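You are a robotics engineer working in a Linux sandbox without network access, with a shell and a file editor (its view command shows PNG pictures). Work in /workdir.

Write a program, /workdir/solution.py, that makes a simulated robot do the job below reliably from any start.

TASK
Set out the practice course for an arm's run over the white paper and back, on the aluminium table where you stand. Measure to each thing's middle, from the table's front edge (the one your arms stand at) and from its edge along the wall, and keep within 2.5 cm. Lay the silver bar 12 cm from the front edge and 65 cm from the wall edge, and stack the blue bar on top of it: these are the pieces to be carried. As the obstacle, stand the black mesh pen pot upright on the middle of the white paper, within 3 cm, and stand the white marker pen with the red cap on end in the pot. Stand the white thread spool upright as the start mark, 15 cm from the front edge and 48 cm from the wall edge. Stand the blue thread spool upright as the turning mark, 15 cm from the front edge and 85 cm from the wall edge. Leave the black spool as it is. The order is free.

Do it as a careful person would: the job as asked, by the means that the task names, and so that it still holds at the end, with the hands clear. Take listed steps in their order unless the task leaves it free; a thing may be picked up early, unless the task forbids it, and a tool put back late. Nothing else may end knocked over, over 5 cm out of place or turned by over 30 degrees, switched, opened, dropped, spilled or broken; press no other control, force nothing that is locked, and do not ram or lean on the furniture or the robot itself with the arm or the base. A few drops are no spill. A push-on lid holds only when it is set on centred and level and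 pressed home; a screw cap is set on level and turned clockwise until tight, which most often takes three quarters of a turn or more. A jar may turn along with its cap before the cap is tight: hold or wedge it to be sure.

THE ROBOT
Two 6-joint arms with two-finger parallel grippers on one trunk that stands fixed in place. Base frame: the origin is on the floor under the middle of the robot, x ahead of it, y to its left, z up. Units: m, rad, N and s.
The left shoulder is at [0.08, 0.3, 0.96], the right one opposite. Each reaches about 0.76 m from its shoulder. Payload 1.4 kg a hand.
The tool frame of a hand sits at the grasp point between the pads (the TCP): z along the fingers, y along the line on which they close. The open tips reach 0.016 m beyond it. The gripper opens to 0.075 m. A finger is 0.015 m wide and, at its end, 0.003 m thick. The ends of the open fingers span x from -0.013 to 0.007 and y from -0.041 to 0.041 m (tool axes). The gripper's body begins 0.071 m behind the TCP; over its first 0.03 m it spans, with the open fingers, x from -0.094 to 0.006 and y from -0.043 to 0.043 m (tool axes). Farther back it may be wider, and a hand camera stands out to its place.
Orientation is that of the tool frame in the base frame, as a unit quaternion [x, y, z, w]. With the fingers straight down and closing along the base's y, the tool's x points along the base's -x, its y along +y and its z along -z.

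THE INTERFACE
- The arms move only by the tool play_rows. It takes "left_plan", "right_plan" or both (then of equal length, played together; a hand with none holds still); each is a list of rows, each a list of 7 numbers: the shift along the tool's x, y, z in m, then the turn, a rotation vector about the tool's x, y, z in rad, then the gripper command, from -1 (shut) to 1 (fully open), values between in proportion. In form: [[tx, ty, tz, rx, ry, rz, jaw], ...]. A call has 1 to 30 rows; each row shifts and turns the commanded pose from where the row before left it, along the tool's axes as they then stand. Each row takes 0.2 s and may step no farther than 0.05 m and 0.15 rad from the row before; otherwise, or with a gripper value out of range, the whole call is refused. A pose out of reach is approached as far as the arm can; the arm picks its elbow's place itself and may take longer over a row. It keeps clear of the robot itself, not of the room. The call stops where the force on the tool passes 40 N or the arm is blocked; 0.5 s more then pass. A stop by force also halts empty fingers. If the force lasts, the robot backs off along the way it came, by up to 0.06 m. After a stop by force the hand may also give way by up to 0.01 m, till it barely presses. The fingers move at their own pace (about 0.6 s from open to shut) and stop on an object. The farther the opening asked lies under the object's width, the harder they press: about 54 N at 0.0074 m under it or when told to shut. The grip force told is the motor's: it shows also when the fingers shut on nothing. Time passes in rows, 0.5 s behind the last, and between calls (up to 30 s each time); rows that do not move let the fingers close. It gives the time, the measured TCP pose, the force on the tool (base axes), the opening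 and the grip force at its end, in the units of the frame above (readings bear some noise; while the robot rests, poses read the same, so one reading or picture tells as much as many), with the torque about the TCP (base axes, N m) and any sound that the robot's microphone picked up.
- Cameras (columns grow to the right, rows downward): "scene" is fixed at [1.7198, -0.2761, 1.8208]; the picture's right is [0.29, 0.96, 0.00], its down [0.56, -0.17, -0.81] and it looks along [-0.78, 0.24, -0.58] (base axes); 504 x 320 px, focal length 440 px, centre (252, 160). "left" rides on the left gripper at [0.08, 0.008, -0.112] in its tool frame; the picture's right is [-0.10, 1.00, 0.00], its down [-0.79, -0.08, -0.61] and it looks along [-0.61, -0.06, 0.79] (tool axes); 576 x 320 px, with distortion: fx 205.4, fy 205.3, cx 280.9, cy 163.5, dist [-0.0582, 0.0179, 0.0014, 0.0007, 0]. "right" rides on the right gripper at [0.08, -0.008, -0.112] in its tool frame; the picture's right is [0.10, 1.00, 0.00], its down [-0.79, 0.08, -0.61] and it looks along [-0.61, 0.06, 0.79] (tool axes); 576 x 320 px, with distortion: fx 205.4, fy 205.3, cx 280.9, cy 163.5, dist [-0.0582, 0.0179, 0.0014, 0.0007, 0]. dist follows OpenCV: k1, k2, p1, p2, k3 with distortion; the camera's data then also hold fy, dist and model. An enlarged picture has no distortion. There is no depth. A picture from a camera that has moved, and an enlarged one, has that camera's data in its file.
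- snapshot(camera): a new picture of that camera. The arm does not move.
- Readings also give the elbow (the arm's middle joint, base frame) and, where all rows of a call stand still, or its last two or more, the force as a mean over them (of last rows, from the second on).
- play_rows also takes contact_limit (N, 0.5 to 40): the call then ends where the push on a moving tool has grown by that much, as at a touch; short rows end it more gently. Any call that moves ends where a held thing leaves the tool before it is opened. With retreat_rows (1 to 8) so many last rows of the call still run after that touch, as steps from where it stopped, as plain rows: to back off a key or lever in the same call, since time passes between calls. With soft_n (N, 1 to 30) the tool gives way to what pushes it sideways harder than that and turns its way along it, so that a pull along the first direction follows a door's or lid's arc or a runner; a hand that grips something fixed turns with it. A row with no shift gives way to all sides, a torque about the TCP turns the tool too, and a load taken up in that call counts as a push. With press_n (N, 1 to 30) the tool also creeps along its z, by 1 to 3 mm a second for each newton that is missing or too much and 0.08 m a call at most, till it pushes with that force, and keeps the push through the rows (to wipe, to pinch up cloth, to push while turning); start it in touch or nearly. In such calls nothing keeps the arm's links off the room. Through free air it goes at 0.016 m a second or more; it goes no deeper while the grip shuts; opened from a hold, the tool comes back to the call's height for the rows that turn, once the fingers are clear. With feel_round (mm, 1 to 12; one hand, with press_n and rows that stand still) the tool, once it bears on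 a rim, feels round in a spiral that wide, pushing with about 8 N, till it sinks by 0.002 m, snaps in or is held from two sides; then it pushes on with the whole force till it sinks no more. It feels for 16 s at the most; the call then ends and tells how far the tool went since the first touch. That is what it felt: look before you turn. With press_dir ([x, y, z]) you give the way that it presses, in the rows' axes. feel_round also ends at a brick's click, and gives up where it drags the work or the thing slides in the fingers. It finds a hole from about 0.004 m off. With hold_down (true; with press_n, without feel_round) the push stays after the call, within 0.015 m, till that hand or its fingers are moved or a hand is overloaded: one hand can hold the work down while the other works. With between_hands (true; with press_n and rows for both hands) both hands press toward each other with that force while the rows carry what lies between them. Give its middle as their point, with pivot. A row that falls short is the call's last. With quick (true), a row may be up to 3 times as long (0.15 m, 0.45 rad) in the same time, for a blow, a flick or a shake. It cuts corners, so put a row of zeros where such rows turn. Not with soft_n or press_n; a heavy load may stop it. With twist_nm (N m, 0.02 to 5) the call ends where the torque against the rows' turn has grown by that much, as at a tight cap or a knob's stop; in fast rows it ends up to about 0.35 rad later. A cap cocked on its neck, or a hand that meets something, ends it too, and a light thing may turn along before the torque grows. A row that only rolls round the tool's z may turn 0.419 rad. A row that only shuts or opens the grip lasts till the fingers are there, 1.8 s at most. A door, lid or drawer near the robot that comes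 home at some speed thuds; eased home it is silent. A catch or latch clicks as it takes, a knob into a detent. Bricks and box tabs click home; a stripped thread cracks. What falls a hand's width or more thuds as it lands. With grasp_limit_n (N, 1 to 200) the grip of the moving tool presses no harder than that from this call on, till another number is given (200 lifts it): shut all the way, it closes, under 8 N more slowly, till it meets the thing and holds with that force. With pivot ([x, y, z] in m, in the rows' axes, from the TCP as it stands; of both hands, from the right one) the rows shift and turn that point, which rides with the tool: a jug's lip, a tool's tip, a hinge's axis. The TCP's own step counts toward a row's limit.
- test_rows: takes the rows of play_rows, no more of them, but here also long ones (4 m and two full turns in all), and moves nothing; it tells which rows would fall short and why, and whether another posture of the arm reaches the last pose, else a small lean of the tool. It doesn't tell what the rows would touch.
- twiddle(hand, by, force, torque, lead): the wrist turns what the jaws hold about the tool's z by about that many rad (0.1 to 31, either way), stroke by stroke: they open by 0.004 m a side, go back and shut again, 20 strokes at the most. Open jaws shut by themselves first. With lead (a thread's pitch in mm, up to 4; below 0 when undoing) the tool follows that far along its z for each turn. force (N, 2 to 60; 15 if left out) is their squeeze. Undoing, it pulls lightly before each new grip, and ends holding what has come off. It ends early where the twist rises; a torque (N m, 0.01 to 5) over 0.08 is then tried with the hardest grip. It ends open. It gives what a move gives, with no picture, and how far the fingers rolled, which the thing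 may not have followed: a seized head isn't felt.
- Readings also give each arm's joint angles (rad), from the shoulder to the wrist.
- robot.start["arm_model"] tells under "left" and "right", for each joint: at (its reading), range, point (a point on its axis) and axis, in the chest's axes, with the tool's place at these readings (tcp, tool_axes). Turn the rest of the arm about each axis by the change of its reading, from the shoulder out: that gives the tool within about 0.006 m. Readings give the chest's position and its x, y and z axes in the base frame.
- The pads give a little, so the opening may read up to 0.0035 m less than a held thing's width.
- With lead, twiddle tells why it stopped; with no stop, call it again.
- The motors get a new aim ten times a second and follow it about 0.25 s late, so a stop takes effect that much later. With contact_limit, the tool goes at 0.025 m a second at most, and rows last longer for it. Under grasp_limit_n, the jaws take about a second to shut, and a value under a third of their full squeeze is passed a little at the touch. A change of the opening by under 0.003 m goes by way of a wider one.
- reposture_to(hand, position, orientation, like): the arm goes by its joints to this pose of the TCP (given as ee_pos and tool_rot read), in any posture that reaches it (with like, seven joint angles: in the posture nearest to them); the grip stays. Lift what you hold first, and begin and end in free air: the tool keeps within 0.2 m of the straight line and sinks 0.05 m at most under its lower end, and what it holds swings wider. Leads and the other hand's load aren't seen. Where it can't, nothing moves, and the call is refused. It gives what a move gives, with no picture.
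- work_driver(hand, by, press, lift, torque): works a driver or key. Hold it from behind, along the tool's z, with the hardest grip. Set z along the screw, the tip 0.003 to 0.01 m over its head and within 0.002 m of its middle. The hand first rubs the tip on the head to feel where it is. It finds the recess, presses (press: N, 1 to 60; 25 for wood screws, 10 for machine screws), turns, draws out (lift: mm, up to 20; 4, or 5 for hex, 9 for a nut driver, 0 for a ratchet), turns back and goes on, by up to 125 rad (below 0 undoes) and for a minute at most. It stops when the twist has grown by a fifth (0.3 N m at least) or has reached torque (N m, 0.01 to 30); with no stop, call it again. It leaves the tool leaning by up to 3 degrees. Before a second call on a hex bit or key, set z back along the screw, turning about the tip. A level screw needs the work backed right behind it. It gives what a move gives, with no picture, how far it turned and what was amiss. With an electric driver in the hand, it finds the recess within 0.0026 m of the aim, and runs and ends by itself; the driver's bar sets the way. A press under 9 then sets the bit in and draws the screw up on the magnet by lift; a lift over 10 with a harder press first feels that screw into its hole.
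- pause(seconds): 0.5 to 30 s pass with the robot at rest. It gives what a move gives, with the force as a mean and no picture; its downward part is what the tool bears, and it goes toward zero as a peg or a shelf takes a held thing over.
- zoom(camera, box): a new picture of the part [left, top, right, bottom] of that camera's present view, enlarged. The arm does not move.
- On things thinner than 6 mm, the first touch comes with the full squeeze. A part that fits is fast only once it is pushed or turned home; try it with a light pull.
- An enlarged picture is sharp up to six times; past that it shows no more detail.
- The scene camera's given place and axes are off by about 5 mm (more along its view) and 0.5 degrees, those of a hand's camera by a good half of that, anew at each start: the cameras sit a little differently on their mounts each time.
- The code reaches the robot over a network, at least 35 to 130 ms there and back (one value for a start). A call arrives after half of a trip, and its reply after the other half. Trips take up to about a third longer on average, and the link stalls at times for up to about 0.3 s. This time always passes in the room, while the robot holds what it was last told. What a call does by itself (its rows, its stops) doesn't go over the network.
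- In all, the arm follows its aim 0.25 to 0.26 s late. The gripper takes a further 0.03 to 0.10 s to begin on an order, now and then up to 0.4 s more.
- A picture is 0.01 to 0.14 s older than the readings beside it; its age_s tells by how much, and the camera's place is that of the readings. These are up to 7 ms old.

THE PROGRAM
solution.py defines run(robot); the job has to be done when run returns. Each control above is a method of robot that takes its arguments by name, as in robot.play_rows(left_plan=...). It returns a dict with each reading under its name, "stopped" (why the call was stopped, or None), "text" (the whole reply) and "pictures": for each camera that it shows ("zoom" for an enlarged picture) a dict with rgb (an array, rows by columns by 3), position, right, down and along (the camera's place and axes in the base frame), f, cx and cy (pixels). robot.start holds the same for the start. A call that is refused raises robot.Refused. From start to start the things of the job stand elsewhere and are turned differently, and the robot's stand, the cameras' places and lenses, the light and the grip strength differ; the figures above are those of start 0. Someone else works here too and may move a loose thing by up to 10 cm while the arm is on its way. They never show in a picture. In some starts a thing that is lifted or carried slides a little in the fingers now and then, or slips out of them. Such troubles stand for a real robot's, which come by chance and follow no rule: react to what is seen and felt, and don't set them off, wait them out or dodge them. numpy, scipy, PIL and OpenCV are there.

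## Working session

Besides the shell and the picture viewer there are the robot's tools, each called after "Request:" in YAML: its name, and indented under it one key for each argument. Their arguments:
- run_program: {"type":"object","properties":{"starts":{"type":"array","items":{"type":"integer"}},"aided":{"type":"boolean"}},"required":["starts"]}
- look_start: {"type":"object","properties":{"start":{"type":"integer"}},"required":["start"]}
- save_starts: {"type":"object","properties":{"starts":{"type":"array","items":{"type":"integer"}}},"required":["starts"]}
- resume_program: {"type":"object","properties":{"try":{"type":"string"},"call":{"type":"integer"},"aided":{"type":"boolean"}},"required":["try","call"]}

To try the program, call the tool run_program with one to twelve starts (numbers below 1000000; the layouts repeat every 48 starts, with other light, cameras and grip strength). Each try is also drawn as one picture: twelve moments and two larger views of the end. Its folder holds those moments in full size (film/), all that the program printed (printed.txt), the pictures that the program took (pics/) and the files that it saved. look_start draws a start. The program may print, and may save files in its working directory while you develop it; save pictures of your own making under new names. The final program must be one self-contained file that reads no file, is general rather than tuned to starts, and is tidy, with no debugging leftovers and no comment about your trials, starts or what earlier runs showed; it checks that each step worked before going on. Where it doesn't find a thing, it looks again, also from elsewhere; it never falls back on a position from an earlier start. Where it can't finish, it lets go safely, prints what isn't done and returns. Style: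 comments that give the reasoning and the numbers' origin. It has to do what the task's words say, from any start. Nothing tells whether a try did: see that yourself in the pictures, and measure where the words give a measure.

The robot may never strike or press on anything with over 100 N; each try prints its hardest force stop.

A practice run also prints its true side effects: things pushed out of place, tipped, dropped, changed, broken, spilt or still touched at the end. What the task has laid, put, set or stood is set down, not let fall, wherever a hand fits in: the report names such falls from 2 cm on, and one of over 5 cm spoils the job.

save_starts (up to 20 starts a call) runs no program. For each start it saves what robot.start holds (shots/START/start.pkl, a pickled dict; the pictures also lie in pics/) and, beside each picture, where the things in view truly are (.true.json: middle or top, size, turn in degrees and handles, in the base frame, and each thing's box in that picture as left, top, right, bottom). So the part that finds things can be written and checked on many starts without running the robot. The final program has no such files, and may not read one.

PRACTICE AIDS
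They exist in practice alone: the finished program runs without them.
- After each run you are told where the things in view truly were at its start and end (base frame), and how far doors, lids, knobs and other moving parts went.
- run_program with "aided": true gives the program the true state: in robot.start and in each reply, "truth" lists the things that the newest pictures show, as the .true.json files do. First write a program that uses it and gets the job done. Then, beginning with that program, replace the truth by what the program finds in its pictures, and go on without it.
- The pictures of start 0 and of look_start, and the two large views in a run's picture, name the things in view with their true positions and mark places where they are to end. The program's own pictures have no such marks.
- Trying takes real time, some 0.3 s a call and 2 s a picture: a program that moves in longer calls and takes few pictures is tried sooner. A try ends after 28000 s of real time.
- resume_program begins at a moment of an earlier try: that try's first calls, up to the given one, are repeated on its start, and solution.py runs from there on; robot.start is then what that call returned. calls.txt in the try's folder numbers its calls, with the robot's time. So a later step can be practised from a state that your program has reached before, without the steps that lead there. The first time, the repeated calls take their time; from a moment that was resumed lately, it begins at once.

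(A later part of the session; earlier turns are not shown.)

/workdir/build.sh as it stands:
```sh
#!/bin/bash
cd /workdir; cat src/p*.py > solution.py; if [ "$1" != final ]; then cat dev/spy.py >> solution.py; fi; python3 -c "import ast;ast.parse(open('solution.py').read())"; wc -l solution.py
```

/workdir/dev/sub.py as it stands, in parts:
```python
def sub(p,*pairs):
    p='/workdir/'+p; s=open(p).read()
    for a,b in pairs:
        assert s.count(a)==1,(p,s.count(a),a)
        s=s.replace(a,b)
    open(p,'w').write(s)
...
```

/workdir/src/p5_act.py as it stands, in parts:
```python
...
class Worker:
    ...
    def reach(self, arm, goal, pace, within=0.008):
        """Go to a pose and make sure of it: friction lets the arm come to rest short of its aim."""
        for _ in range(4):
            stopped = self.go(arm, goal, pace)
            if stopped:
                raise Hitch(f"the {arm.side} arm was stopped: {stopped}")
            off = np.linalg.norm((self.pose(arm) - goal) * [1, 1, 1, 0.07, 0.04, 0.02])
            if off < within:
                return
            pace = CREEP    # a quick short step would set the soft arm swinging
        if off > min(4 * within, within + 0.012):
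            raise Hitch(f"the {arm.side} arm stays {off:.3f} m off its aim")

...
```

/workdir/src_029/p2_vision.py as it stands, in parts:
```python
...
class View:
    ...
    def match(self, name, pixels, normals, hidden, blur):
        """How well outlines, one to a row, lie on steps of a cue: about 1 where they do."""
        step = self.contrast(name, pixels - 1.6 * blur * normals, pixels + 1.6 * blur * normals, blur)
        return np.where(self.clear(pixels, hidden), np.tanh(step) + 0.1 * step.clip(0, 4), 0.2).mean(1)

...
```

```bash
cd /workdir; python3 - <<'EOF'
import sys; sys.path.insert(0,'dev')
from sub import *
sub('src/p5_act.py',('if off > min(4 * within, within + 0.012):','if off > min(4 * within, 0.016):'))
EOF
(timeout 500 python3 dev/mc.py 0 20 > /tmp/mc_a.txt 2>&1 &) ; timeout 500 python3 dev/mc.py 20 40 > /tmp/mc_b.txt 2>&1; sleep 20; cut -c1-230 /tmp/mc_a.txt /tmp/mc_b.txt
```

```text
0 ok 7 1s [0.362 0.794]  :: L:mam*(0.06,0.33,90) t15 | L:sib t53 | L:blb t53 | L:whs t25 | L:pop t70 | R:bls t25 | L:mam t15
1 ok 7 1s [0.312 0.644]  :: L:mam*(0.12,0.21,22) t0 sk30 | R:sib t53 | L:blb t25 | L:whs t40 | R:pop t55 | R:bls t15 | L:mam t5
2 ok 9 2s [0.362 0.794]  :: L:mam*(0.09,0.36,45) t15 | L:sib t53 | L:blb*(0.09,0.54,-180) t53 sk-15 | L:blb t15 | L:whs t20 | R:pop*(0.12,0.81) t60 | L:pop t55 | R:bls t25 | L:mam t15
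3 ok 8 3s [0.362 0.794]  :: L:mam*(0.09,0.33,45) t5 sk15 | L:sib t53 | L:blb t30 | L:whs t25 | R:pop*(0.12,0.81) t50 | L:pop t55 | R:bls t25 | L:mam t15
4 ok 9 2s [0.362 0.744]  :: L:mam*(0.09,0.36,45) t53 | L:sib t53 | L:blb*(0.09,0.54,-180) t53 sk30 | L:blb t20 | L:whs t40 | R:pop*(0.09,0.78) t70 | L:pop t60 | R:bls t25 | L:mam t10
5 ok 7 1s [0.362 0.744]  :: L:mam*(0.09,0.33,45) t15 | L:sib t53 | L:blb t35 | L:whs t40 | R:pop t72 | R:bls t20 | L:mam t15
6 ok 8 1s [0.312 0.644]  :: L:mam*(0.15,0.36,0) t5 | R:sib t53 | L:blb*(0.12,0.51,-22) t45 sk-30 | L:blb t25 | L:whs t40 | R:pop t55 | R:bls t10 | L:mam t5
7 ok 8 1s [0.362 0.694]  :: L:mam*(0.12,0.36,22) t35 | L:sib*(0.09,0.54,-22) t55 sk-15 | L:sib t20 | L:blb t35 | L:whs t35 | R:pop t70 | R:bls t20 | L:mam t15
8 ok 7 1s [0.362 0.744]  :: L:mam*(0.09,0.36,45) t53 | L:sib t53 | L:blb t53 | L:whs t30 | R:pop t75 | R:bls t25 | L:mam t15
9 ok 7 1s [0.312 0.644]  :: L:mam*(0.15,0.33,-22) t35 | R:sib t53 | L:blb t40 | L:whs t30 | R:pop t55 | R:bls t10 | L:mam t15
10 ok 8 3s [0.362 0.744]  :: L:mam*(0.09,0.36,45) t35 | L:sib t53 | L:blb t53 | L:whs t40 | R:pop*(0.09,0.78) t40 | L:pop t60 | R:bls t25 | L:mam t10
11 ok 7 1s [0.312 0.744]  :: L:mam*(0.12,0.36,22) t20 | L:sib t50 | L:blb t25 | L:whs t25 | L:pop t60 | R:bls t15 | L:mam t15
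12 ok 7 1s [0.362 0.744]  :: L:mam*(0.09,0.36,45) t10 sk-45 | L:sib t53 | L:blb t53 | L:whs t25 | L:pop t72 | R:bls t25 | L:mam t10
13 ok 7 0s [0.362 0.794]  :: L:mam*(0.09,0.36,45) t10 sk30 | L:sib t53 | L:blb t30 | L:whs t30 | L:pop t72 | R:bls t25 | L:mam t15
14 ok 8 1s [0.312 0.744]  :: L:mam*(0.12,0.36,22) t25 | L:sib t53 | L:blb*(0.15,0.51,0) t40 sk-45 | L:blb t15 | L:whs t25 | R:pop t70 | R:bls t15 | L:mam t15
15 ok 7 1s [0.362 0.694]  :: L:mam*(0.09,0.36,45) t30 | L:sib t58 | L:blb t40 | L:whs t35 | R:pop t70 | R:bls t20 | L:mam t15
16 ok 7 1s [0.312 0.794]  :: L:mam*(0.12,0.36,23) t10 sk45 | L:sib t45 | L:blb t25 | L:whs t20 | L:pop t70 | R:bls t20 | L:mam t15
17 ok 7 1s [0.362 0.744]  :: L:mam*(0.09,0.36,45) t15 sk45 | L:sib t53 | L:blb t35 | L:whs t30 | R:pop t72 | R:bls t20 | L:mam t15
18 ok 8 1s [0.362 0.794]  :: L:mam*(0.09,0.36,45) t10 sk30 | L:sib t53 | L:blb t58 | L:whs t25 | R:pop*(0.12,0.81) t70 | L:pop t55 | R:bls t30 | L:mam t15
19 ok 8 1s [0.312 0.794]  :: L:mam*(0.12,0.33,22) t5 sk-30 | L:sib t50 | L:blb*(0.15,0.51,-180) t35 sk30 | L:blb t15 | L:whs t25 | R:pop t72 | R:bls t20 | L:mam t15
20 ok 7 1s [0.362 0.794]  :: L:mam*(0.09,0.36,45) t40 | L:sib t53 | L:blb t53 | L:whs t25 | L:pop t55 | R:bls t25 | L:mam t15
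21 ok 7 1s [0.312 0.694]  :: L:mam*(0.12,0.36,0) t0 | L:sib t50 | L:blb t30 | L:whs t30 | R:pop t60 | R:bls t15 | L:mam t5
22 ok 7 1s [0.362 0.744]  :: L:mam*(0.09,0.36,45) t40 | L:sib t53 | L:blb t53 | L:whs t30 | R:pop t75 | R:bls t20 | L:mam t15
23 ok 8 1s [0.312 0.744]  :: L:mam*(0.15,0.36,0) t25 | L:sib t53 | L:blb*(0.15,0.48,-180) t45 sk-30 | L:blb t20 | L:whs t25 | R:pop t70 | R:bls t20 | L:mam t15
24 ok 7 1s [0.312 0.694]  :: L:mam*(0.12,0.33,22) t5 sk-30 | L:sib t53 | L:blb t35 | L:whs t35 | R:pop t60 | R:bls t15 | L:mam t15
25 ok 7 1s [0.312 0.794]  :: L:mam*(0.09,0.30,45) t45 | L:sib t45 | L:blb t40 | L:whs t20 | R:pop t70 | R:bls t20 | L:mam t10
26 ok 8 2s [0.362 0.794]  :: L:mam*(0.09,0.36,45) t30 sk30 | L:sib t53 | L:blb t53 | L:whs t30 | R:pop*(0.09,0.78) t60 | L:pop t65 | R:bls t25 | L:mam t15
27 ok 7 1s [0.312 0.744]  :: L:mam*(0.09,0.36,45) t5 sk-45 | L:sib t53 | L:blb t50 | L:whs t25 | R:pop t70 | R:bls t20 | L:mam t10
28 ok 7 1s [0.362 0.744]  :: L:mam*(0.09,0.33,67) t35 sk-45 | L:sib t53 | L:blb t40 | L:whs t35 | R:pop t72 | R:bls t20 | L:mam t15
29 ok 7 1s [0.362 0.694]  :: L:mam*(0.09,0.33,67) t10 | L:sib t55 | L:blb t45 | L:whs t40 | R:pop t70 | R:bls t20 | L:mam t10
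30 ok 8 1s [0.312 0.744]  :: L:mam*(0.12,0.36,22) t0 sk-45 | L:sib t50 | L:blb*(0.15,0.51,0) t40 sk15 | L:blb t15 | L:whs t20 | R:pop t68 | R:bls t15 | L:mam t15
31 ok 8 1s [0.312 0.794]  :: L:mam*(0.12,0.36,22) t40 sk-30 | L:sib t53 | L:blb*(0.15,0.51,0) t35 sk30 | L:blb t15 | L:whs t20 | L:pop t60 | R:bls t20 | L:mam t15
32 ok 8 2s [0.362 0.794]  :: L:mam*(0.09,0.36,45) t53 | L:sib t53 | L:blb t40 | L:whs t25 | R:pop*(0.12,0.81) t70 | L:pop t55 | R:bls t25 | L:mam t10
33 ok 8 1s [0.362 0.794]  :: L:mam*(0.09,0.36,45) t45 | L:sib t53 | L:blb*(0.09,0.54,0) t50 sk-45 | L:blb t53 | L:whs t20 | L:pop t65 | R:bls t25 | L:mam t15
34 ok 7 1s [0.312 0.744]  :: L:mam*(0.12,0.30,-45) t10 | L:sib t50 | L:blb t35 | L:whs t30 | R:pop t70 | R:bls t20 | L:mam t15
35 ok 7 1s [0.312 0.744]  :: L:mam*(0.09,0.30,67) t0 sk-45 | L:sib t50 | L:blb t25 | L:whs t25 | L:pop t60 | R:bls t15 | L:mam t10
36 ok 7 1s [0.312 0.694]  :: L:mam*(0.12,0.36,22) t5 sk15 | L:sib t53 | L:blb t35 | L:whs t30 | R:pop t65 | R:bls t15 | L:mam t15
37 ok 7 1s [0.312 0.744]  :: L:mam*(0.12,0.30,67) t40 sk15 | L:sib t53 | L:blb t30 | L:whs t30 | R:pop t70 | R:bls t20 | L:mam t15
38 ok 6 1s [0.312 0.744]  :: L:sib t53 | L:blb t30 | L:whs t30 | R:pop t70 | R:bls t15 | L:mam t0
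39 ok 8 1s [0.362 0.694]  :: L:mam*(0.12,0.36,0) t5 | L:sib t53 | L:blb*(0.09,0.51,157) t45 sk-15 | L:blb t20 | L:whs t40 | R:pop t70 | R:bls t20 | L:mam t10
```

```bash
cd /workdir; ./build.sh; cp -r src src_030
```

```text
1863 solution.py
```

Request:
run_program:
  starts: [385,387,389,392,394,397,400,403,406,409,412,415]
  aided: true

```text
start 385: the program ran to its end; ended at 485 s after 481 calls; force stops 0; side effects: none; picture: runs/030_start385/film.png
truly, at the start (base frame, m): raw aluminium bar middle [0.667, 0.05, 0.863], turned -87.0 degrees; aluminium table top top [0.822, 0.096, 0.85], turned -90.0 degrees; finished anodised bar middle [0.544, 0.287, 0.862], turned 40.0 degrees; pen pot middle [0.598, -0.197, 0.899], turned -89.0 degrees; sheet of paper middle [0.668, 0.052, 0.85]; marker pen middle [0.381, 0.201, 0.859], turned -148.0 degrees; part-used thread spool middle [0.41, -0.114, 0.895], turned 13.0 degrees; part-used thread spool middle [0.468, -0.236, 0.895], turned -15.0 degrees; thread spool middle [0.597, 0.445, 0.895], turned -90.0 degrees; computer plug middle [0.38, -0.6, 0.838], turned -90.0 degrees; power lead middle [0.586, -0.601, 0.836]
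truly, at the end (base frame, m): raw aluminium bar middle [0.431, 0.04, 0.862], turned -91.0 degrees; aluminium table top top [0.822, 0.096, 0.85], turned -90.0 degrees; finished anodised bar middle [0.432, 0.039, 0.887], turned 88.0 degrees; pen pot middle [0.669, 0.055, 0.899], turned -43.0 degrees; sheet of paper middle [0.664, 0.058, 0.85]; marker pen middle [0.681, 0.049, 0.918], turned -24.0 degrees; part-used thread spool middle [0.456, 0.214, 0.895], turned 51.0 degrees; part-used thread spool middle [0.459, -0.155, 0.895], turned -4.0 degrees; computer plug middle [0.38, -0.6, 0.838], turned -90.0 degrees
truly, parts that move: main switch turns from 0 (shut) to 90 (open) degrees: 90 at the start, 90 to 90 on the way, 90 at the end
The course is set out.

start 387: the program ran to its end; ended at 442 s after 387 calls; force stops 0; side effects: none; picture: runs/030_start387/film.png
truly, at the start (base frame, m): raw aluminium bar middle [0.67, 0.096, 0.863], turned -87.0 degrees; aluminium table top top [0.822, 0.146, 0.85], turned -90.0 degrees; finished anodised bar middle [0.557, 0.392, 0.862], turned -83.0 degrees; pen pot middle [0.559, -0.186, 0.899], turned -172.0 degrees; sheet of paper middle [0.668, 0.102, 0.85]; marker pen middle [0.423, 0.233, 0.859], turned 70.0 degrees; part-used thread spool middle [0.432, -0.074, 0.895], turned 25.0 degrees; part-used thread spool middle [0.448, -0.351, 0.895], turned -12.0 degrees; computer plug middle [0.38, -0.55, 0.838], turned -90.0 degrees; thread spool middle [0.597, 0.495, 0.895], turned -90.0 degrees; power lead middle [0.586, -0.551, 0.836]; keyboard lead middle [0.624, -0.603, 0.82]
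truly, at the end (base frame, m): raw aluminium bar middle [0.43, 0.095, 0.862], turned -90.0 degrees; aluminium table top top [0.822, 0.146, 0.85], turned -90.0 degrees; finished anodised bar middle [0.43, 0.095, 0.887], turned -90.0 degrees; pen pot middle [0.676, 0.105, 0.899], turned -141.0 degrees; sheet of paper middle [0.671, 0.12, 0.85]; marker pen middle [0.687, 0.099, 0.918], turned -19.0 degrees; part-used thread spool middle [0.461, 0.265, 0.895], turned 66.0 degrees; part-used thread spool middle [0.46, -0.103, 0.895], turned 21.0 degrees; computer plug middle [0.38, -0.55, 0.838], turned -90.0 degrees
truly, parts that move: main switch turns from 0 (shut) to 90 (open) degrees: 90 at the start, 90 to 90 on the way, 90 at the end; feeder ram slides from 0 (shut) to 124 (open) mm: 0 at the start, 0 to 0 on the way, 0 at the end; escape key slides from 0 (shut) to 3 (open) mm: -0 at the start, -0 to -0 on the way, -0 at the end
The course is set out.

start 389: the program ran to its end; ended at 435 s after 452 calls; force stops 0; side effects: none; picture: runs/030_start389/film.png
truly, at the start (base frame, m): raw aluminium bar middle [0.676, 0.01, 0.863], turned -87.0 degrees; aluminium table top top [0.822, 0.046, 0.85], turned -90.0 degrees; finished anodised bar middle [0.575, 0.304, 0.862], turned 111.0 degrees; pen pot middle [0.643, -0.212, 0.899], turned -178.0 degrees; sheet of paper middle [0.668, 0.002, 0.85]; marker pen middle [0.427, 0.14, 0.859], turned 58.0 degrees; part-used thread spool middle [0.423, -0.143, 0.895], turned -49.0 degrees; part-used thread spool middle [0.442, -0.267, 0.895], turned -46.0 degrees; thread spool middle [0.597, 0.395, 0.895], turned -90.0 degrees; computer plug middle [0.38, -0.65, 0.838], turned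 -90.0 degrees; power lead middle [0.586, -0.651, 0.836]
truly, at the end (base frame, m): aluminium table top top [0.822, 0.046, 0.85], turned -90.0 degrees; finished anodised bar middle [0.432, -0.003, 0.887], turned 91.0 degrees; pen pot middle [0.669, 0.008, 0.899], turned -142.0 degrees; sheet of paper middle [0.665, 0.008, 0.85]; marker pen middle [0.681, 0.0, 0.919], turned -24.0 degrees; part-used thread spool middle [0.459, 0.164, 0.895], turned -17.0 degrees; part-used thread spool middle [0.457, -0.204, 0.895], turned -37.0 degrees; computer plug middle [0.38, -0.65, 0.838], turned -90.0 degrees
truly, parts that move: main switch turns from 0 (shut) to 90 (open) degrees: 90 at the start, 90 to 90 on the way, 90 at the end; feeder ram slides from 0 (shut) to 124 (open) mm: 0 at the start, 0 to 0 on the way, 0 at the end
The course is set out.

start 392: the program ran to its end; ended at 527 s after 457 calls; force stops 0; side effects: none; picture: runs/030_start392/film.png
truly, at the start (base frame, m): raw aluminium bar middle [0.666, 0.099, 0.863], turned -87.0 degrees; aluminium table top top [0.822, 0.146, 0.85], turned -90.0 degrees; finished anodised bar middle [0.607, 0.369, 0.862], turned -19.0 degrees; pen pot middle [0.597, -0.18, 0.899], turned 0.0 degrees; sheet of paper middle [0.668, 0.102, 0.85]; marker pen middle [0.435, 0.181, 0.859], turned 158.0 degrees; part-used thread spool middle [0.396, -0.024, 0.895], turned -109.0 degrees; part-used thread spool middle [0.444, -0.296, 0.895], turned 43.0 degrees; computer plug middle [0.38, -0.55, 0.838], turned -90.0 degrees; thread spool middle [0.597, 0.495, 0.895], turned -90.0 degrees; power lead middle [0.586, -0.551, 0.836]; keyboard lead middle [0.624, -0.603, 0.82]
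truly, at the end (base frame, m): raw aluminium bar middle [0.433, 0.098, 0.862], turned -89.0 degrees; aluminium table top top [0.822, 0.146, 0.85], turned -90.0 degrees; finished anodised bar middle [0.437, 0.1, 0.887], turned -90.0 degrees; pen pot middle [0.671, 0.109, 0.899], turned 38.0 degrees; sheet of paper middle [0.662, 0.114, 0.85]; marker pen middle [0.683, 0.104, 0.919], turned -24.0 degrees; part-used thread spool middle [0.456, 0.269, 0.895], turned -69.0 degrees; part-used thread spool middle [0.458, -0.102, 0.895], turned 71.0 degrees; computer plug middle [0.38, -0.55, 0.838], turned -90.0 degrees
truly, parts that move: main switch turns from 0 (shut) to 90 (open) degrees: 90 at the start, 90 to 90 on the way, 90 at the end; feeder ram slides from 0 (shut) to 124 (open) mm: 0 at the start, 0 to 0 on the way, 0 at the end
The course is set out.

start 394: the program ran to its end; ended at 432 s after 451 calls; force stops 0; side effects: none; picture: runs/030_start394/film.png
truly, at the start (base frame, m): raw aluminium bar middle [0.676, 0.11, 0.863], turned -87.0 degrees; aluminium table top top [0.822, 0.146, 0.85], turned -90.0 degrees; finished anodised bar middle [0.652, 0.313, 0.862], turned -65.0 degrees; pen pot middle [0.698, -0.101, 0.899], turned 88.0 degrees; sheet of paper middle [0.668, 0.102, 0.85]; marker pen middle [0.447, 0.304, 0.859], turned 16.0 degrees; part-used thread spool middle [0.393, -0.084, 0.895], turned -76.0 degrees; part-used thread spool middle [0.45, -0.242, 0.895], turned 137.0 degrees; computer plug middle [0.38, -0.55, 0.838], turned -90.0 degrees; thread spool middle [0.597, 0.495, 0.895], turned -90.0 degrees; power lead middle [0.586, -0.551, 0.836]; keyboard lead middle [0.624, -0.603, 0.82]
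truly, at the end (base frame, m): raw aluminium bar middle [0.433, 0.086, 0.862], turned -91.0 degrees; aluminium table top top [0.822, 0.146, 0.85], turned -90.0 degrees; finished anodised bar middle [0.439, 0.079, 0.887], turned -91.0 degrees; pen pot middle [0.668, 0.107, 0.899], turned 118.0 degrees; sheet of paper middle [0.662, 0.107, 0.85]; marker pen middle [0.681, 0.1, 0.92], turned -17.0 degrees; part-used thread spool middle [0.459, 0.26, 0.895], turned -32.0 degrees; part-used thread spool middle [0.461, -0.108, 0.895], turned 154.0 degrees; computer plug middle [0.38, -0.55, 0.838], turned -90.0 degrees
truly, parts that move: main switch turns from 0 (shut) to 90 (open) degrees: 90 at the start, 90 to 90 on the way, 90 at the end; feeder ram slides from 0 (shut) to 124 (open) mm: 0 at the start, 0 to 0 on the way, 0 at the end
The course is set out.

start 397: the program ran to its end; ended at 549 s after 530 calls; force stops 0; side effects: none; picture: runs/030_start397/film.png
truly, at the start (base frame, m): raw aluminium bar middle [0.666, 0.106, 0.863], turned -87.0 degrees; aluminium table top top [0.822, 0.146, 0.85], turned -90.0 degrees; finished anodised bar middle [0.563, 0.362, 0.862], turned -95.0 degrees; pen pot middle [0.638, -0.247, 0.899], turned 6.0 degrees; sheet of paper middle [0.668, 0.102, 0.85]; marker pen middle [0.359, 0.17, 0.859], turned 74.0 degrees; part-used thread spool middle [0.436, -0.108, 0.895], turned 38.0 degrees; part-used thread spool middle [0.467, -0.198, 0.895], turned 145.0 degrees; thread spool middle [0.597, 0.495, 0.895], turned -90.0 degrees; power lead middle [0.586, -0.551, 0.836]; keyboard lead middle [0.624, -0.603, 0.82]
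truly, at the end (base frame, m): raw aluminium bar middle [0.435, 0.085, 0.862], turned -90.0 degrees; aluminium table top top [0.822, 0.146, 0.85], turned -90.0 degrees; finished anodised bar middle [0.437, 0.08, 0.887], turned -90.0 degrees; pen pot middle [0.67, 0.101, 0.899], turned 19.0 degrees; sheet of paper middle [0.669, 0.096, 0.85]; marker pen middle [0.674, 0.103, 0.922], turned -15.0 degrees; part-used thread spool middle [0.465, 0.258, 0.895], turned 70.0 degrees; part-used thread spool middle [0.458, -0.111, 0.895], turned 157.0 degrees; computer plug middle [0.38, -0.55, 0.838], turned -90.0 degrees
truly, parts that move: main switch turns from 0 (shut) to 90 (open) degrees: 90 at the start, 90 to 90 on the way, 90 at the end; feeder ram slides from 0 (shut) to 124 (open) mm: 0 at the start, 0 to 0 on the way, 0 at the end
Looking again: the left arm was stopped: stopped in row 7 (left hand): the held thing left the tool; the commanded pose is now the measured one
Looking again: the left arm was stopped: stopped in row 7 (left hand): the held thing left the tool; the commanded pose is now the measured one
The course is set out.

start 400: the program ran to its end; ended at 544 s after 432 calls; force stops 0; side effects: none; picture: runs/030_start400/film.png
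truly, at the start (base frame, m): raw aluminium bar middle [0.677, 0.098, 0.863], turned -87.0 degrees; aluminium table top top [0.822, 0.146, 0.85], turned -90.0 degrees; finished anodised bar middle [0.554, 0.348, 0.862], turned -81.0 degrees; pen pot middle [0.722, -0.127, 0.899], turned 179.0 degrees; sheet of paper middle [0.668, 0.102, 0.85]; marker pen middle [0.47, 0.139, 0.859], turned -160.0 degrees; part-used thread spool middle [0.431, -0.091, 0.895], turned 133.0 degrees; part-used thread spool middle [0.46, -0.337, 0.895], turned -115.0 degrees; computer plug middle [0.38, -0.55, 0.838], turned -90.0 degrees; thread spool middle [0.597, 0.495, 0.895], turned -90.0 degrees; power lead middle [0.586, -0.551, 0.836]; keyboard lead middle [0.624, -0.603, 0.82]
truly, at the end (base frame, m): raw aluminium bar middle [0.428, 0.088, 0.862], turned -90.0 degrees; aluminium table top top [0.822, 0.146, 0.85], turned -90.0 degrees; finished anodised bar middle [0.427, 0.088, 0.887], turned -90.0 degrees; pen pot middle [0.666, 0.108, 0.899], turned -144.0 degrees; sheet of paper middle [0.659, 0.111, 0.85]; marker pen middle [0.677, 0.103, 0.919], turned -19.0 degrees; part-used thread spool middle [0.457, 0.258, 0.895], turned 174.0 degrees; part-used thread spool middle [0.454, -0.111, 0.895], turned -84.0 degrees; computer plug middle [0.38, -0.55, 0.838], turned -90.0 degrees
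truly, parts that move: main switch turns from 0 (shut) to 90 (open) degrees: 90 at the start, 90 to 90 on the way, 90 at the end; escape key slides from 0 (shut) to 3 (open) mm: -0 at the start, -0 to -0 on the way, -0 at the end
Looking again: no longer where it was: marker
The course is set out.

start 403: the program ran to its end; ended at 561 s after 503 calls; force stops 0; side effects: none; picture: runs/030_start403/film.png
truly, at the start (base frame, m): raw aluminium bar middle [0.67, 0.144, 0.863], turned -87.0 degrees; aluminium table top top [0.822, 0.196, 0.85], turned -90.0 degrees; finished anodised bar middle [0.601, 0.367, 0.862], turned -55.0 degrees; pen pot middle [0.648, -0.059, 0.899], turned 9.0 degrees; sheet of paper middle [0.668, 0.152, 0.85]; marker pen middle [0.44, 0.238, 0.859], turned -159.0 degrees; part-used thread spool middle [0.438, -0.062, 0.895], turned 139.0 degrees; part-used thread spool middle [0.504, -0.24, 0.895], turned -169.0 degrees; computer plug middle [0.38, -0.5, 0.838], turned -90.0 degrees; thread spool middle [0.597, 0.545, 0.895], turned -90.0 degrees; power lead middle [0.586, -0.501, 0.836]; keyboard lead middle [0.624, -0.553, 0.82]
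truly, at the end (base frame, m): raw aluminium bar middle [0.432, 0.149, 0.862], turned -89.0 degrees; aluminium table top top [0.822, 0.196, 0.85], turned -90.0 degrees; finished anodised bar middle [0.432, 0.15, 0.887], turned -89.0 degrees; pen pot middle [0.675, 0.161, 0.899], turned 29.0 degrees; sheet of paper middle [0.674, 0.162, 0.85]; marker pen middle [0.687, 0.159, 0.919], turned -12.0 degrees; part-used thread spool middle [0.461, 0.32, 0.895], turned -173.0 degrees; part-used thread spool middle [0.459, -0.048, 0.895], turned -145.0 degrees; computer plug middle [0.38, -0.5, 0.838], turned -90.0 degrees
truly, parts that move: main switch turns from 0 (shut) to 90 (open) degrees: 90 at the start, 90 to 90 on the way, 90 at the end; feeder ram slides from 0 (shut) to 124 (open) mm: 0 at the start, 0 to 0 on the way, 0 at the end
Looking again: no longer where it was: white spool
The course is set out.

start 406: the program ran to its end; ended at 521 s after 425 calls; force stops 0; side effects: none; picture: runs/030_start406/film.png
truly, at the start (base frame, m): raw aluminium bar middle [0.659, 0.089, 0.863], turned -87.0 degrees; aluminium table top top [0.822, 0.146, 0.85], turned -90.0 degrees; finished anodised bar middle [0.555, 0.319, 0.862], turned 177.0 degrees; pen pot middle [0.595, -0.205, 0.899], turned -90.0 degrees; sheet of paper middle [0.668, 0.102, 0.85]; marker pen middle [0.415, 0.178, 0.859], turned 175.0 degrees; part-used thread spool middle [0.411, -0.121, 0.895], turned -57.0 degrees; part-used thread spool middle [0.489, -0.342, 0.895], turned -114.0 degrees; computer plug middle [0.38, -0.55, 0.838], turned -90.0 degrees; thread spool middle [0.597, 0.495, 0.895], turned -90.0 degrees; power lead middle [0.586, -0.551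, 0.836]; keyboard lead middle [0.624, -0.603, 0.82]
truly, at the end (base frame, m): raw aluminium bar middle [0.428, 0.091, 0.862], turned -91.0 degrees; aluminium table top top [0.822, 0.146, 0.85], turned -90.0 degrees; finished anodised bar middle [0.43, 0.09, 0.887], turned 89.0 degrees; pen pot middle [0.675, 0.099, 0.899], turned -85.0 degrees; sheet of paper middle [0.672, 0.094, 0.85]; marker pen middle [0.688, 0.093, 0.919], turned -20.0 degrees; part-used thread spool middle [0.457, 0.263, 0.895], turned -12.0 degrees; part-used thread spool middle [0.47, -0.112, 0.895], turned -80.0 degrees; computer plug middle [0.38, -0.55, 0.838], turned -90.0 degrees
truly, parts that move: main switch turns from 0 (shut) to 90 (open) degrees: 90 at the start, 90 to 90 on the way, 90 at the end; escape key slides from 0 (shut) to 3 (open) mm: -0 at the start, -0 to -0 on the way, -0 at the end; f-one key slides from 0 (shut) to 3 (open) mm: -0 at the start, -0 to -0 on the way, -0 at the end; feeder ram slides from 0 (shut) to 124 (open) mm: 0 at the start, 0 to 0 on the way, 0 at the end
The course is set out.

start 409: the program ran to its end; ended at 472 s after 381 calls; force stops 0; side effects: none; picture: runs/030_start409/film.png
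truly, at the start (base frame, m): raw aluminium bar middle [0.674, -0.006, 0.863], turned -87.0 degrees; aluminium table top top [0.822, 0.046, 0.85], turned -90.0 degrees; finished anodised bar middle [0.652, 0.276, 0.862], turned 84.0 degrees; pen pot middle [0.657, -0.25, 0.899], turned -87.0 degrees; sheet of paper middle [0.668, 0.002, 0.85]; marker pen middle [0.495, 0.014, 0.859], turned 75.0 degrees; part-used thread spool middle [0.445, -0.196, 0.895], turned -136.0 degrees; part-used thread spool middle [0.476, -0.375, 0.895], turned 159.0 degrees; thread spool middle [0.597, 0.395, 0.895], turned -90.0 degrees; computer plug middle [0.38, -0.65, 0.838], turned -90.0 degrees
truly, at the end (base frame, m): raw aluminium bar middle [0.435, 0.003, 0.862], turned -90.0 degrees; aluminium table top top [0.822, 0.046, 0.85], turned -90.0 degrees; finished anodised bar middle [0.433, 0.001, 0.887], turned 90.0 degrees; pen pot middle [0.668, 0.009, 0.899], turned -47.0 degrees; sheet of paper middle [0.662, 0.01, 0.85]; marker pen middle [0.68, 0.0, 0.919], turned -28.0 degrees; part-used thread spool middle [0.462, 0.169, 0.895], turned -107.0 degrees; part-used thread spool middle [0.461, -0.201, 0.895], turned -177.0 degrees; computer plug middle [0.38, -0.65, 0.838], turned -90.0 degrees
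truly, parts that move: main switch turns from 0 (shut) to 90 (open) degrees: 90 at the start, 90 to 90 on the way, 90 at the end; feeder ram slides from 0 (shut) to 124 (open) mm: 0 at the start, 0 to 0 on the way, 0 at the end
The course is set out.

start 412: the program ran to its end; ended at 559 s after 454 calls; force stops 0; side effects: none; picture: runs/030_start412/film.png
truly, at the start (base frame, m): raw aluminium bar middle [0.676, 0.16, 0.863], turned -87.0 degrees; aluminium table top top [0.822, 0.196, 0.85], turned -90.0 degrees; finished anodised bar middle [0.569, 0.408, 0.862], turned 154.0 degrees; pen pot middle [0.682, -0.191, 0.899], turned 171.0 degrees; sheet of paper middle [0.668, 0.152, 0.85]; marker pen middle [0.467, 0.353, 0.859], turned 98.0 degrees; part-used thread spool middle [0.437, -0.031, 0.895], turned -125.0 degrees; part-used thread spool middle [0.488, -0.16, 0.895], turned 27.0 degrees; computer plug middle [0.38, -0.5, 0.838], turned -90.0 degrees; power lead middle [0.586, -0.501, 0.836]; thread spool middle [0.597, 0.545, 0.895], turned -90.0 degrees; keyboard lead middle [0.624, -0.553, 0.82]
truly, at the end (base frame, m): raw aluminium bar middle [0.434, 0.14, 0.862], turned -89.0 degrees; aluminium table top top [0.822, 0.196, 0.85], turned -90.0 degrees; finished anodised bar middle [0.436, 0.14, 0.887], turned 91.0 degrees; pen pot middle [0.675, 0.151, 0.899], turned 176.0 degrees; sheet of paper middle [0.67, 0.142, 0.85]; marker pen middle [0.687, 0.147, 0.919], turned -13.0 degrees; part-used thread spool middle [0.462, 0.312, 0.895], turned -81.0 degrees; part-used thread spool middle [0.46, -0.056, 0.895], turned 41.0 degrees; computer plug middle [0.38, -0.5, 0.838], turned -90.0 degrees
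truly, parts that move: main switch turns from 0 (shut) to 90 (open) degrees: 90 at the start, 90 to 90 on the way, 90 at the end; feeder ram slides from 0 (shut) to 124 (open) mm: 0 at the start, 0 to 0 on the way, 0 at the end
The course is set out.

start 415: the program ran to its end; ended at 603 s after 475 calls; force stops 0; side effects: none; picture: runs/030_start415/film.png
truly, at the start (base frame, m): raw aluminium bar middle [0.676, 0.11, 0.863], turned -87.0 degrees; aluminium table top top [0.822, 0.146, 0.85], turned -90.0 degrees; finished anodised bar middle [0.654, 0.313, 0.862], turned 143.0 degrees; pen pot middle [0.699, -0.172, 0.899], turned -87.0 degrees; sheet of paper middle [0.668, 0.102, 0.85]; marker pen middle [0.485, 0.159, 0.859], turned 173.0 degrees; part-used thread spool middle [0.434, -0.054, 0.895], turned -82.0 degrees; part-used thread spool middle [0.484, -0.282, 0.895], turned 71.0 degrees; computer plug middle [0.38, -0.55, 0.838], turned -90.0 degrees; thread spool middle [0.597, 0.495, 0.895], turned -90.0 degrees; power lead middle [0.586, -0.551, 0.836]; keyboard lead middle [0.624, -0.603, 0.82]
truly, at the end (base frame, m): raw aluminium bar middle [0.438, 0.094, 0.862], turned -89.0 degrees; aluminium table top top [0.822, 0.146, 0.85], turned -90.0 degrees; finished anodised bar middle [0.442, 0.091, 0.887], turned 91.0 degrees; pen pot middle [0.658, 0.098, 0.899], turned -70.0 degrees; sheet of paper middle [0.65, 0.113, 0.85]; marker pen middle [0.665, 0.098, 0.916], turned -23.0 degrees; part-used thread spool middle [0.461, 0.265, 0.895], turned -43.0 degrees; part-used thread spool middle [0.461, -0.103, 0.895], turned 95.0 degrees; computer plug middle [0.38, -0.55, 0.838], turned -90.0 degrees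; thread spool middle [0.597, 0.495, 0.895], turned -90.0 degrees
truly, parts that move: main switch turns from 0 (shut) to 90 (open) degrees: 90 at the start, 90 to 90 on the way, 90 at the end; feeder ram slides from 0 (shut) to 124 (open) mm: 0 at the start, 0 to 0 on the way, 0 at the end
Looking again: the fingers closed to 0.000 m on the marker
The course is set out.
```

```bash
cd /workdir; ls runs/030_start385 | grep -v '^v[0-9]' ; cat dev/story.py; python3 dev/story.py 030_start397 030_start415 | cut -c1-260
```

```text
calls.txt
dbg.txt
film
film.png
log.pkl
pics
printed.txt
solution.py
import sys,re
for run in sys.argv[1:]:
    print('==',run); last=set()
    for l in open(f'/workdir/runs/{run}/dbg.txt'):
        l=l.rstrip()
        if ' MAP ' in l:
            items=re.findall(r'[a-z ]+\(.*?\)',l.split('s ',1)[1]); key=lambda s:(s.split('(')[0].strip(),)+tuple(round(float(x)*50) for x in re.findall(r'-?\d\.\d+',s))
            new=[i.strip() for i in items if key(i) not in last]; last={key(i) for i in items}
            print(l.split()[0],'MAP',l.split()[2],' '.join(new),'MISSING %d'%(8-len(items)) if 'MISSING' in l else '')
        elif 'LOWERED' in l: print('    low',l.split()[-1],end='; ')
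        elif not l.startswith('  #'): print(l[:150])
== 030_start397
#35 MAP 33s paper(0.358,0.636) black s(0.287,0.243) blue sp(0.158,0.937) blue ba(0.253,0.375,174) marker(0.047,0.568,73) white s(0.126,0.846) pot(0.329,0.986) silver (0.356,0.633,-178) 
#35 MOVE 2s left marker(0.047,0.568,73) -> marker(0.120,0.300,67) tilt 5/5 way 1 h3
    low -3.1; #91 MAP 1s marker(0.123,0.301,68) 
#91 MOVE 0s left silver (0.356,0.632,-177) -> silver (0.120,0.650,0) tilt 50/50 way 1 h3
    low 2.3; #147 MAP 1s silver (0.125,0.655,-179) 
#147 MOVE 1s left blue ba(0.253,0.377,174) -> blue ba(0.125,0.655,-179,top) tilt 30/30 way 3 h7
Looking again: the left arm was stopped: stopped in row 7 (left hand): the held thing left the tool; the commanded pose is now the measured one
#183 MAP 1s  
#183 MOVE 1s left blue ba(0.253,0.378,174) -> blue ba(0.125,0.655,-179,top) tilt 35/35 way 3 h7
Looking again: the left arm was stopped: stopped in row 7 (left hand): the held thing left the tool; the commanded pose is now the measured one
#221 MAP 1s blue ba(0.250,0.391,170) 
#221 MOVE 1s left blue ba(0.250,0.391,170) -> blue ba(0.125,0.655,-179,top) tilt 25/25 way 3 h7
    low 7.0; #278 MAP 1s blue ba(0.128,0.659,180,top) 
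#278 MOVE 1s left white s(0.125,0.846) -> white s(0.150,0.480) tilt 30/30 way 2 h3
    low 0.0; #337 MAP 0s white s(0.154,0.480) 
#337 MOVE 1s right pot(0.329,0.985) -> pot(0.357,0.636) tilt 70/70 way 2 h3
    low 1.8; #395 MAP 0s pot(0.359,0.636) 
#395 MOVE 1s right blue sp(0.158,0.937) -> blue sp(0.150,0.850) tilt 15/15 way 1 h3
    low -2.2; #449 MAP 0s blue sp(0.149,0.850) 
#449 MOVE 1s left marker(0.123,0.301,68) -> marker(0.359,0.636,lean0) tilt 5/95 way 2 h25
    low -4.2; #530 MAP 0s marker(0.358,0.633,120,lean35) 
The course is set out.
== 030_start415
#32 MAP 33s paper(0.357,0.646) black s(0.290,0.251) blue sp(0.171,1.030) blue ba(0.344,0.434,54) marker(0.175,0.588,173) white s(0.122,0.801) pot(0.387,0.921) silver (0.365,0.638,-178) 
#32 MOVE 1s left marker(0.175,0.588,173) -> marker(0.150,0.360,0) tilt 5/5 way 1 h3
Looking again: the fingers closed to 0.000 m on the marker
#91 MAP 22s blue sp(0.171,1.029) marker(0.196,0.547,179) 
#91 MOVE 1s left marker(0.196,0.547,179) -> marker(0.150,0.360,0) tilt 10/10 way 1 h3
    low -1.0; #139 MAP 1s black s(0.288,0.250) marker(0.140,0.358,0) 
#139 MOVE 0s left silver (0.366,0.637,-178) -> silver (0.120,0.650,0) tilt 45/45 way 1 h3
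    low -1.5; #189 MAP 0s silver (0.128,0.652,-179) 
#189 MOVE 0s left blue ba(0.345,0.434,52) -> blue ba(0.128,0.652,-179,top) tilt 53/53 way 2 h5
    low -1.4; #236 MAP 0s blue ba(0.133,0.656,1,top) 
#236 MOVE 1s left white s(0.118,0.800) -> white s(0.150,0.480) tilt 25/25 way 3 h8
    low -7.4; #286 MAP 0s white s(0.148,0.480) 
#286 MOVE 1s right pot(0.387,0.921) -> pot(0.358,0.646) tilt 70/74 way 1 h3
    low 2.8; #334 MAP 0s paper(0.337,0.635) pot(0.344,0.648) 
#334 MOVE 0s right blue sp(0.172,1.029) -> blue sp(0.150,0.850) tilt 20/20 way 1 h3
    low 0.2; #381 MAP 1s blue sp(0.148,0.850) 
#381 MOVE 1s left marker(0.140,0.358,0) -> marker(0.344,0.648,lean0) tilt 15/95 way 3 h25
    low -1.3; #475 MAP 3s black s(0.290,0.251) white s(0.151,0.480) marker(0.358,0.654,-20,lean29) 
The course is set out.
```

```bash
cd /workdir; python3 - <<'EOF'
import re,glob,numpy as np
R=re.compile(r'\s*#(\d+) (\w) go \[.*?\] y(\S+) t(\S+) r(\S+) err\(ahead,side,up\)\[(.*?)\] \[(.*?)\]')
E=[]
for run in sorted(glob.glob('runs/030_*')):
    pot=False
    for l in open(run+'/dbg.txt'):
        m=R.match(l)
        if m: E.append([float(x) for x in (m[6]+' '+m[7]).split()])
        if 'MOVE' in l: pot=' pot(' in l; 
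        if pot and ('MOVE' in l or 'PEEK' in l or 'LOWERED' in l): print(run[9:],l.strip()[:170])
E=np.array(E); print(len(E)); print(np.percentile(abs(E),[50,90,99,100],axis=0).round(1))
EOF
```

```text
start385 #304 MOVE 2s right pot(0.290,0.891) -> pot(0.360,0.643) tilt 60/60 way 1 h3
start385 #321 PEEK gripped off(ahead,side,up) [-0.1  4.   1.9] {'yaw': -87.0, 'tilt': 1, 'foot_top_z': [0.85, 0.95]}
start385 #334 PEEK above off(ahead,side,up) [-0.7  1.1 -1.3] {'yaw': -43.0, 'tilt': 9, 'foot_top_z': [0.877, 0.988]}
start385 #339 LOWERED 1.4
start385 #340 PEEK lowered off(ahead,side,up) [-0.2  1.6 -1.5] {'yaw': -44.0, 'tilt': 9, 'foot_top_z': [0.85, 0.959]}
start387 #224 MOVE 2s left pot(0.251,0.932) -> pot(0.359,0.643) tilt 65/65 way 1 h3
start387 #243 PEEK gripped off(ahead,side,up) [ 1.4 -1.1 -1.4] {'yaw': -170.0, 'tilt': 2, 'foot_top_z': [0.85, 0.951]}
start387 #256 PEEK above off(ahead,side,up) [ 2.4 -0.8  1.7] {'yaw': -141.0, 'tilt': 11, 'foot_top_z': [0.877, 0.993]}
start387 #263 LOWERED -1.3
start387 #264 PEEK lowered off(ahead,side,up) [ 3.8 -1.1  1.5] {'yaw': -141.0, 'tilt': 9, 'foot_top_z': [0.847, 0.962]}
start389 #267 MOVE 1s right pot(0.336,0.859) -> pot(0.360,0.645) tilt 55/55 way 1 h3
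start389 #284 PEEK gripped off(ahead,side,up) [0.1 4.3 1.3] {'yaw': -172.0, 'tilt': 1, 'foot_top_z': [0.85, 0.949]}
start389 #298 PEEK above off(ahead,side,up) [-1.4  3.8 -2.8] {'yaw': -138.0, 'tilt': 9, 'foot_top_z': [0.875, 0.987]}
start389 #303 LOWERED 1.8
start389 #304 PEEK lowered off(ahead,side,up) [-1.4  2.1 -2.6] {'yaw': -139.0, 'tilt': 9, 'foot_top_z': [0.849, 0.959]}
start392 #293 MOVE 2s right pot(0.288,0.928) -> pot(0.359,0.645) tilt 70/70 way 1 h3
start392 #309 PEEK gripped off(ahead,side,up) [ 3.6 -0.1 -0.2] {'yaw': 5.0, 'tilt': 3, 'foot_top_z': [0.85, 0.953]}
start392 #320 PEEK above off(ahead,side,up) [ 2.8 -3.5 -2.3] {'yaw': 41.0, 'tilt': 10, 'foot_top_z': [0.876, 0.989]}
start392 #325 LOWERED 2.9
start392 #326 PEEK lowered off(ahead,side,up) [ 2.3 -3.2 -2.1] {'yaw': 40.0, 'tilt': 10, 'foot_top_z': [0.849, 0.96]}
start394 #265 MOVE 1s right pot(0.388,0.842) -> pot(0.357,0.639) tilt 70/70 way 1 h3
start394 #285 PEEK gripped off(ahead,side,up) [-1.8  5.7  1.7] {'yaw': 88.0, 'tilt': 1, 'foot_top_z': [0.85, 0.95]}
start394 #299 PEEK above off(ahead,side,up) [-0.7  3.9 -1.7] {'yaw': 119.0, 'tilt': 9, 'foot_top_z': [0.875, 0.989]}
start394 #304 LOWERED 1.5
start394 #305 PEEK lowered off(ahead,side,up) [-0.8  4.1 -2.3] {'yaw': 118.0, 'tilt': 9, 'foot_top_z': [0.848, 0.961]}
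start397 #337 MOVE 1s right pot(0.329,0.985) -> pot(0.357,0.636) tilt 70/70 way 2 h3
start397 #356 PEEK gripped off(ahead,side,up) [ 0.4 -1.8  1.3] {'yaw': 2.0, 'tilt': 1, 'foot_top_z': [0.85, 0.95]}
start397 #371 PEEK above off(ahead,side,up) [-0.5 -0.  -1.6] {'yaw': 15.0, 'tilt': 8, 'foot_top_z': [0.873, 0.984]}
start397 #376 LOWERED 1.8
start397 #377 PEEK lowered off(ahead,side,up) [-1.2  1.3 -2.6] {'yaw': 16.0, 'tilt': 8, 'foot_top_z': [0.849, 0.959]}
start400 #267 MOVE 1s right pot(0.416,0.866) -> pot(0.361,0.635) tilt 70/70 way 1 h3
start400 #280 PEEK gripped off(ahead,side,up) [ 0.2  4.4 -1.1] {'yaw': 180.0, 'tilt': 1, 'foot_top_z': [0.85, 0.95]}
start400 #294 PEEK above off(ahead,side,up) [-0.3  1.7 -6.3] {'yaw': -146.0, 'tilt': 8, 'foot_top_z': [0.868, 0.98]}
start400 #301 LOWERED 4.5
start400 #302 PEEK lowered off(ahead,side,up) [-0.1  1.7 -4.6] {'yaw': -146.0, 'tilt': 9, 'foot_top_z': [0.849, 0.96]}
start403 #317 MOVE 1s left pot(0.339,0.859) -> pot(0.359,0.646) tilt 65/65 way 1 h3
start403 #333 PEEK gripped off(ahead,side,up) [ 0.2  1.1 -0.7] {'yaw': 10.0, 'tilt': 1, 'foot_top_z': [0.85, 0.95]}
start403 #348 PEEK above off(ahead,side,up) [ 0.3 -2.4 -0.6] {'yaw': 28.0, 'tilt': 9, 'foot_top_z': [0.874, 0.988]}
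start403 #355 LOWERED -0.3
start403 #356 PEEK lowered off(ahead,side,up) [ 0.2 -1.1  0.7] {'yaw': 28.0, 'tilt': 8, 'foot_top_z': [0.848, 0.96]}
start406 #260 MOVE 2s right pot(0.286,0.947) -> pot(0.359,0.640) tilt 68/68 way 1 h3
start406 #276 PEEK gripped off(ahead,side,up) [ 1.3 -4.4 -1.3] {'yaw': -92.0, 'tilt': 0, 'foot_top_z': [0.85, 0.948]}
start406 #289 PEEK above off(ahead,side,up) [ 0.  -7.4 -8.8] {'yaw': -84.0, 'tilt': 5, 'foot_top_z': [0.869, 0.975]}
start406 #294 LOWERED 5.2
start406 #295 PEEK lowered off(ahead,side,up) [ 0.  -6.1 -7.8] {'yaw': -84.0, 'tilt': 4, 'foot_top_z': [0.85, 0.954]}
start409 #222 MOVE 1s right pot(0.347,0.899) -> pot(0.358,0.646) tilt 55/55 way 1 h3
start409 #236 PEEK gripped off(ahead,side,up) [-0.6  4.1 -1.1] {'yaw': -83.0, 'tilt': 1, 'foot_top_z': [0.85, 0.949]}
start409 #247 PEEK above off(ahead,side,up) [-1.9  2.6 -3.3] {'yaw': -47.0, 'tilt': 9, 'foot_top_z': [0.875, 0.986]}
start409 #252 LOWERED 2.9
start409 #253 PEEK lowered off(ahead,side,up) [-1.7  1.6 -2.6] {'yaw': -47.0, 'tilt': 8, 'foot_top_z': [0.85, 0.958]}
start412 #269 MOVE 1s right pot(0.372,0.983) -> pot(0.358,0.641) tilt 72/77 way 1 h3
start412 #284 PEEK gripped off(ahead,side,up) [-0.5 -3.7  1.5] {'yaw': 173.0, 'tilt': 1, 'foot_top_z': [0.85, 0.95]}
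start412 #295 PEEK above off(ahead,side,up) [ 1.5 -4.7 -2.7] {'yaw': -177.0, 'tilt': 10, 'foot_top_z': [0.873, 0.989]}
start412 #300 LOWERED 2.9
start412 #301 PEEK lowered off(ahead,side,up) [ 1.5 -1.5 -3.3] {'yaw': -176.0, 'tilt': 10, 'foot_top_z': [0.848, 0.963]}
start415 #286 MOVE 1s right pot(0.387,0.921) -> pot(0.358,0.646) tilt 70/74 way 1 h3
start415 #300 PEEK gripped off(ahead,side,up) [-0.2  4.3  2.2] {'yaw': -88.0, 'tilt': 2, 'foot_top_z': [0.849, 0.951]}
start415 #313 PEEK above off(ahead,side,up) [ 2.4  2.3 -1.3] {'yaw': -47.0, 'tilt': 14, 'foot_top_z': [0.87, 0.991]}
start415 #318 LOWERED 2.8
start415 #319 PEEK lowered off(ahead,side,up) [ 3.   2.2 -0.5] {'yaw': -47.0, 'tilt': 13, 'foot_top_z': [0.846, 0.967]}
2390
[[ 1.   0.8  2.2  0.2  0.4  0.2]
 [ 3.4  2.9  9.7  0.6  1.3  0.6]
 [ 6.1  5.6 24.3  1.   2.8  1.3]
 [ 9.7 15.4 40.   1.5  5.1  4.4]]
```

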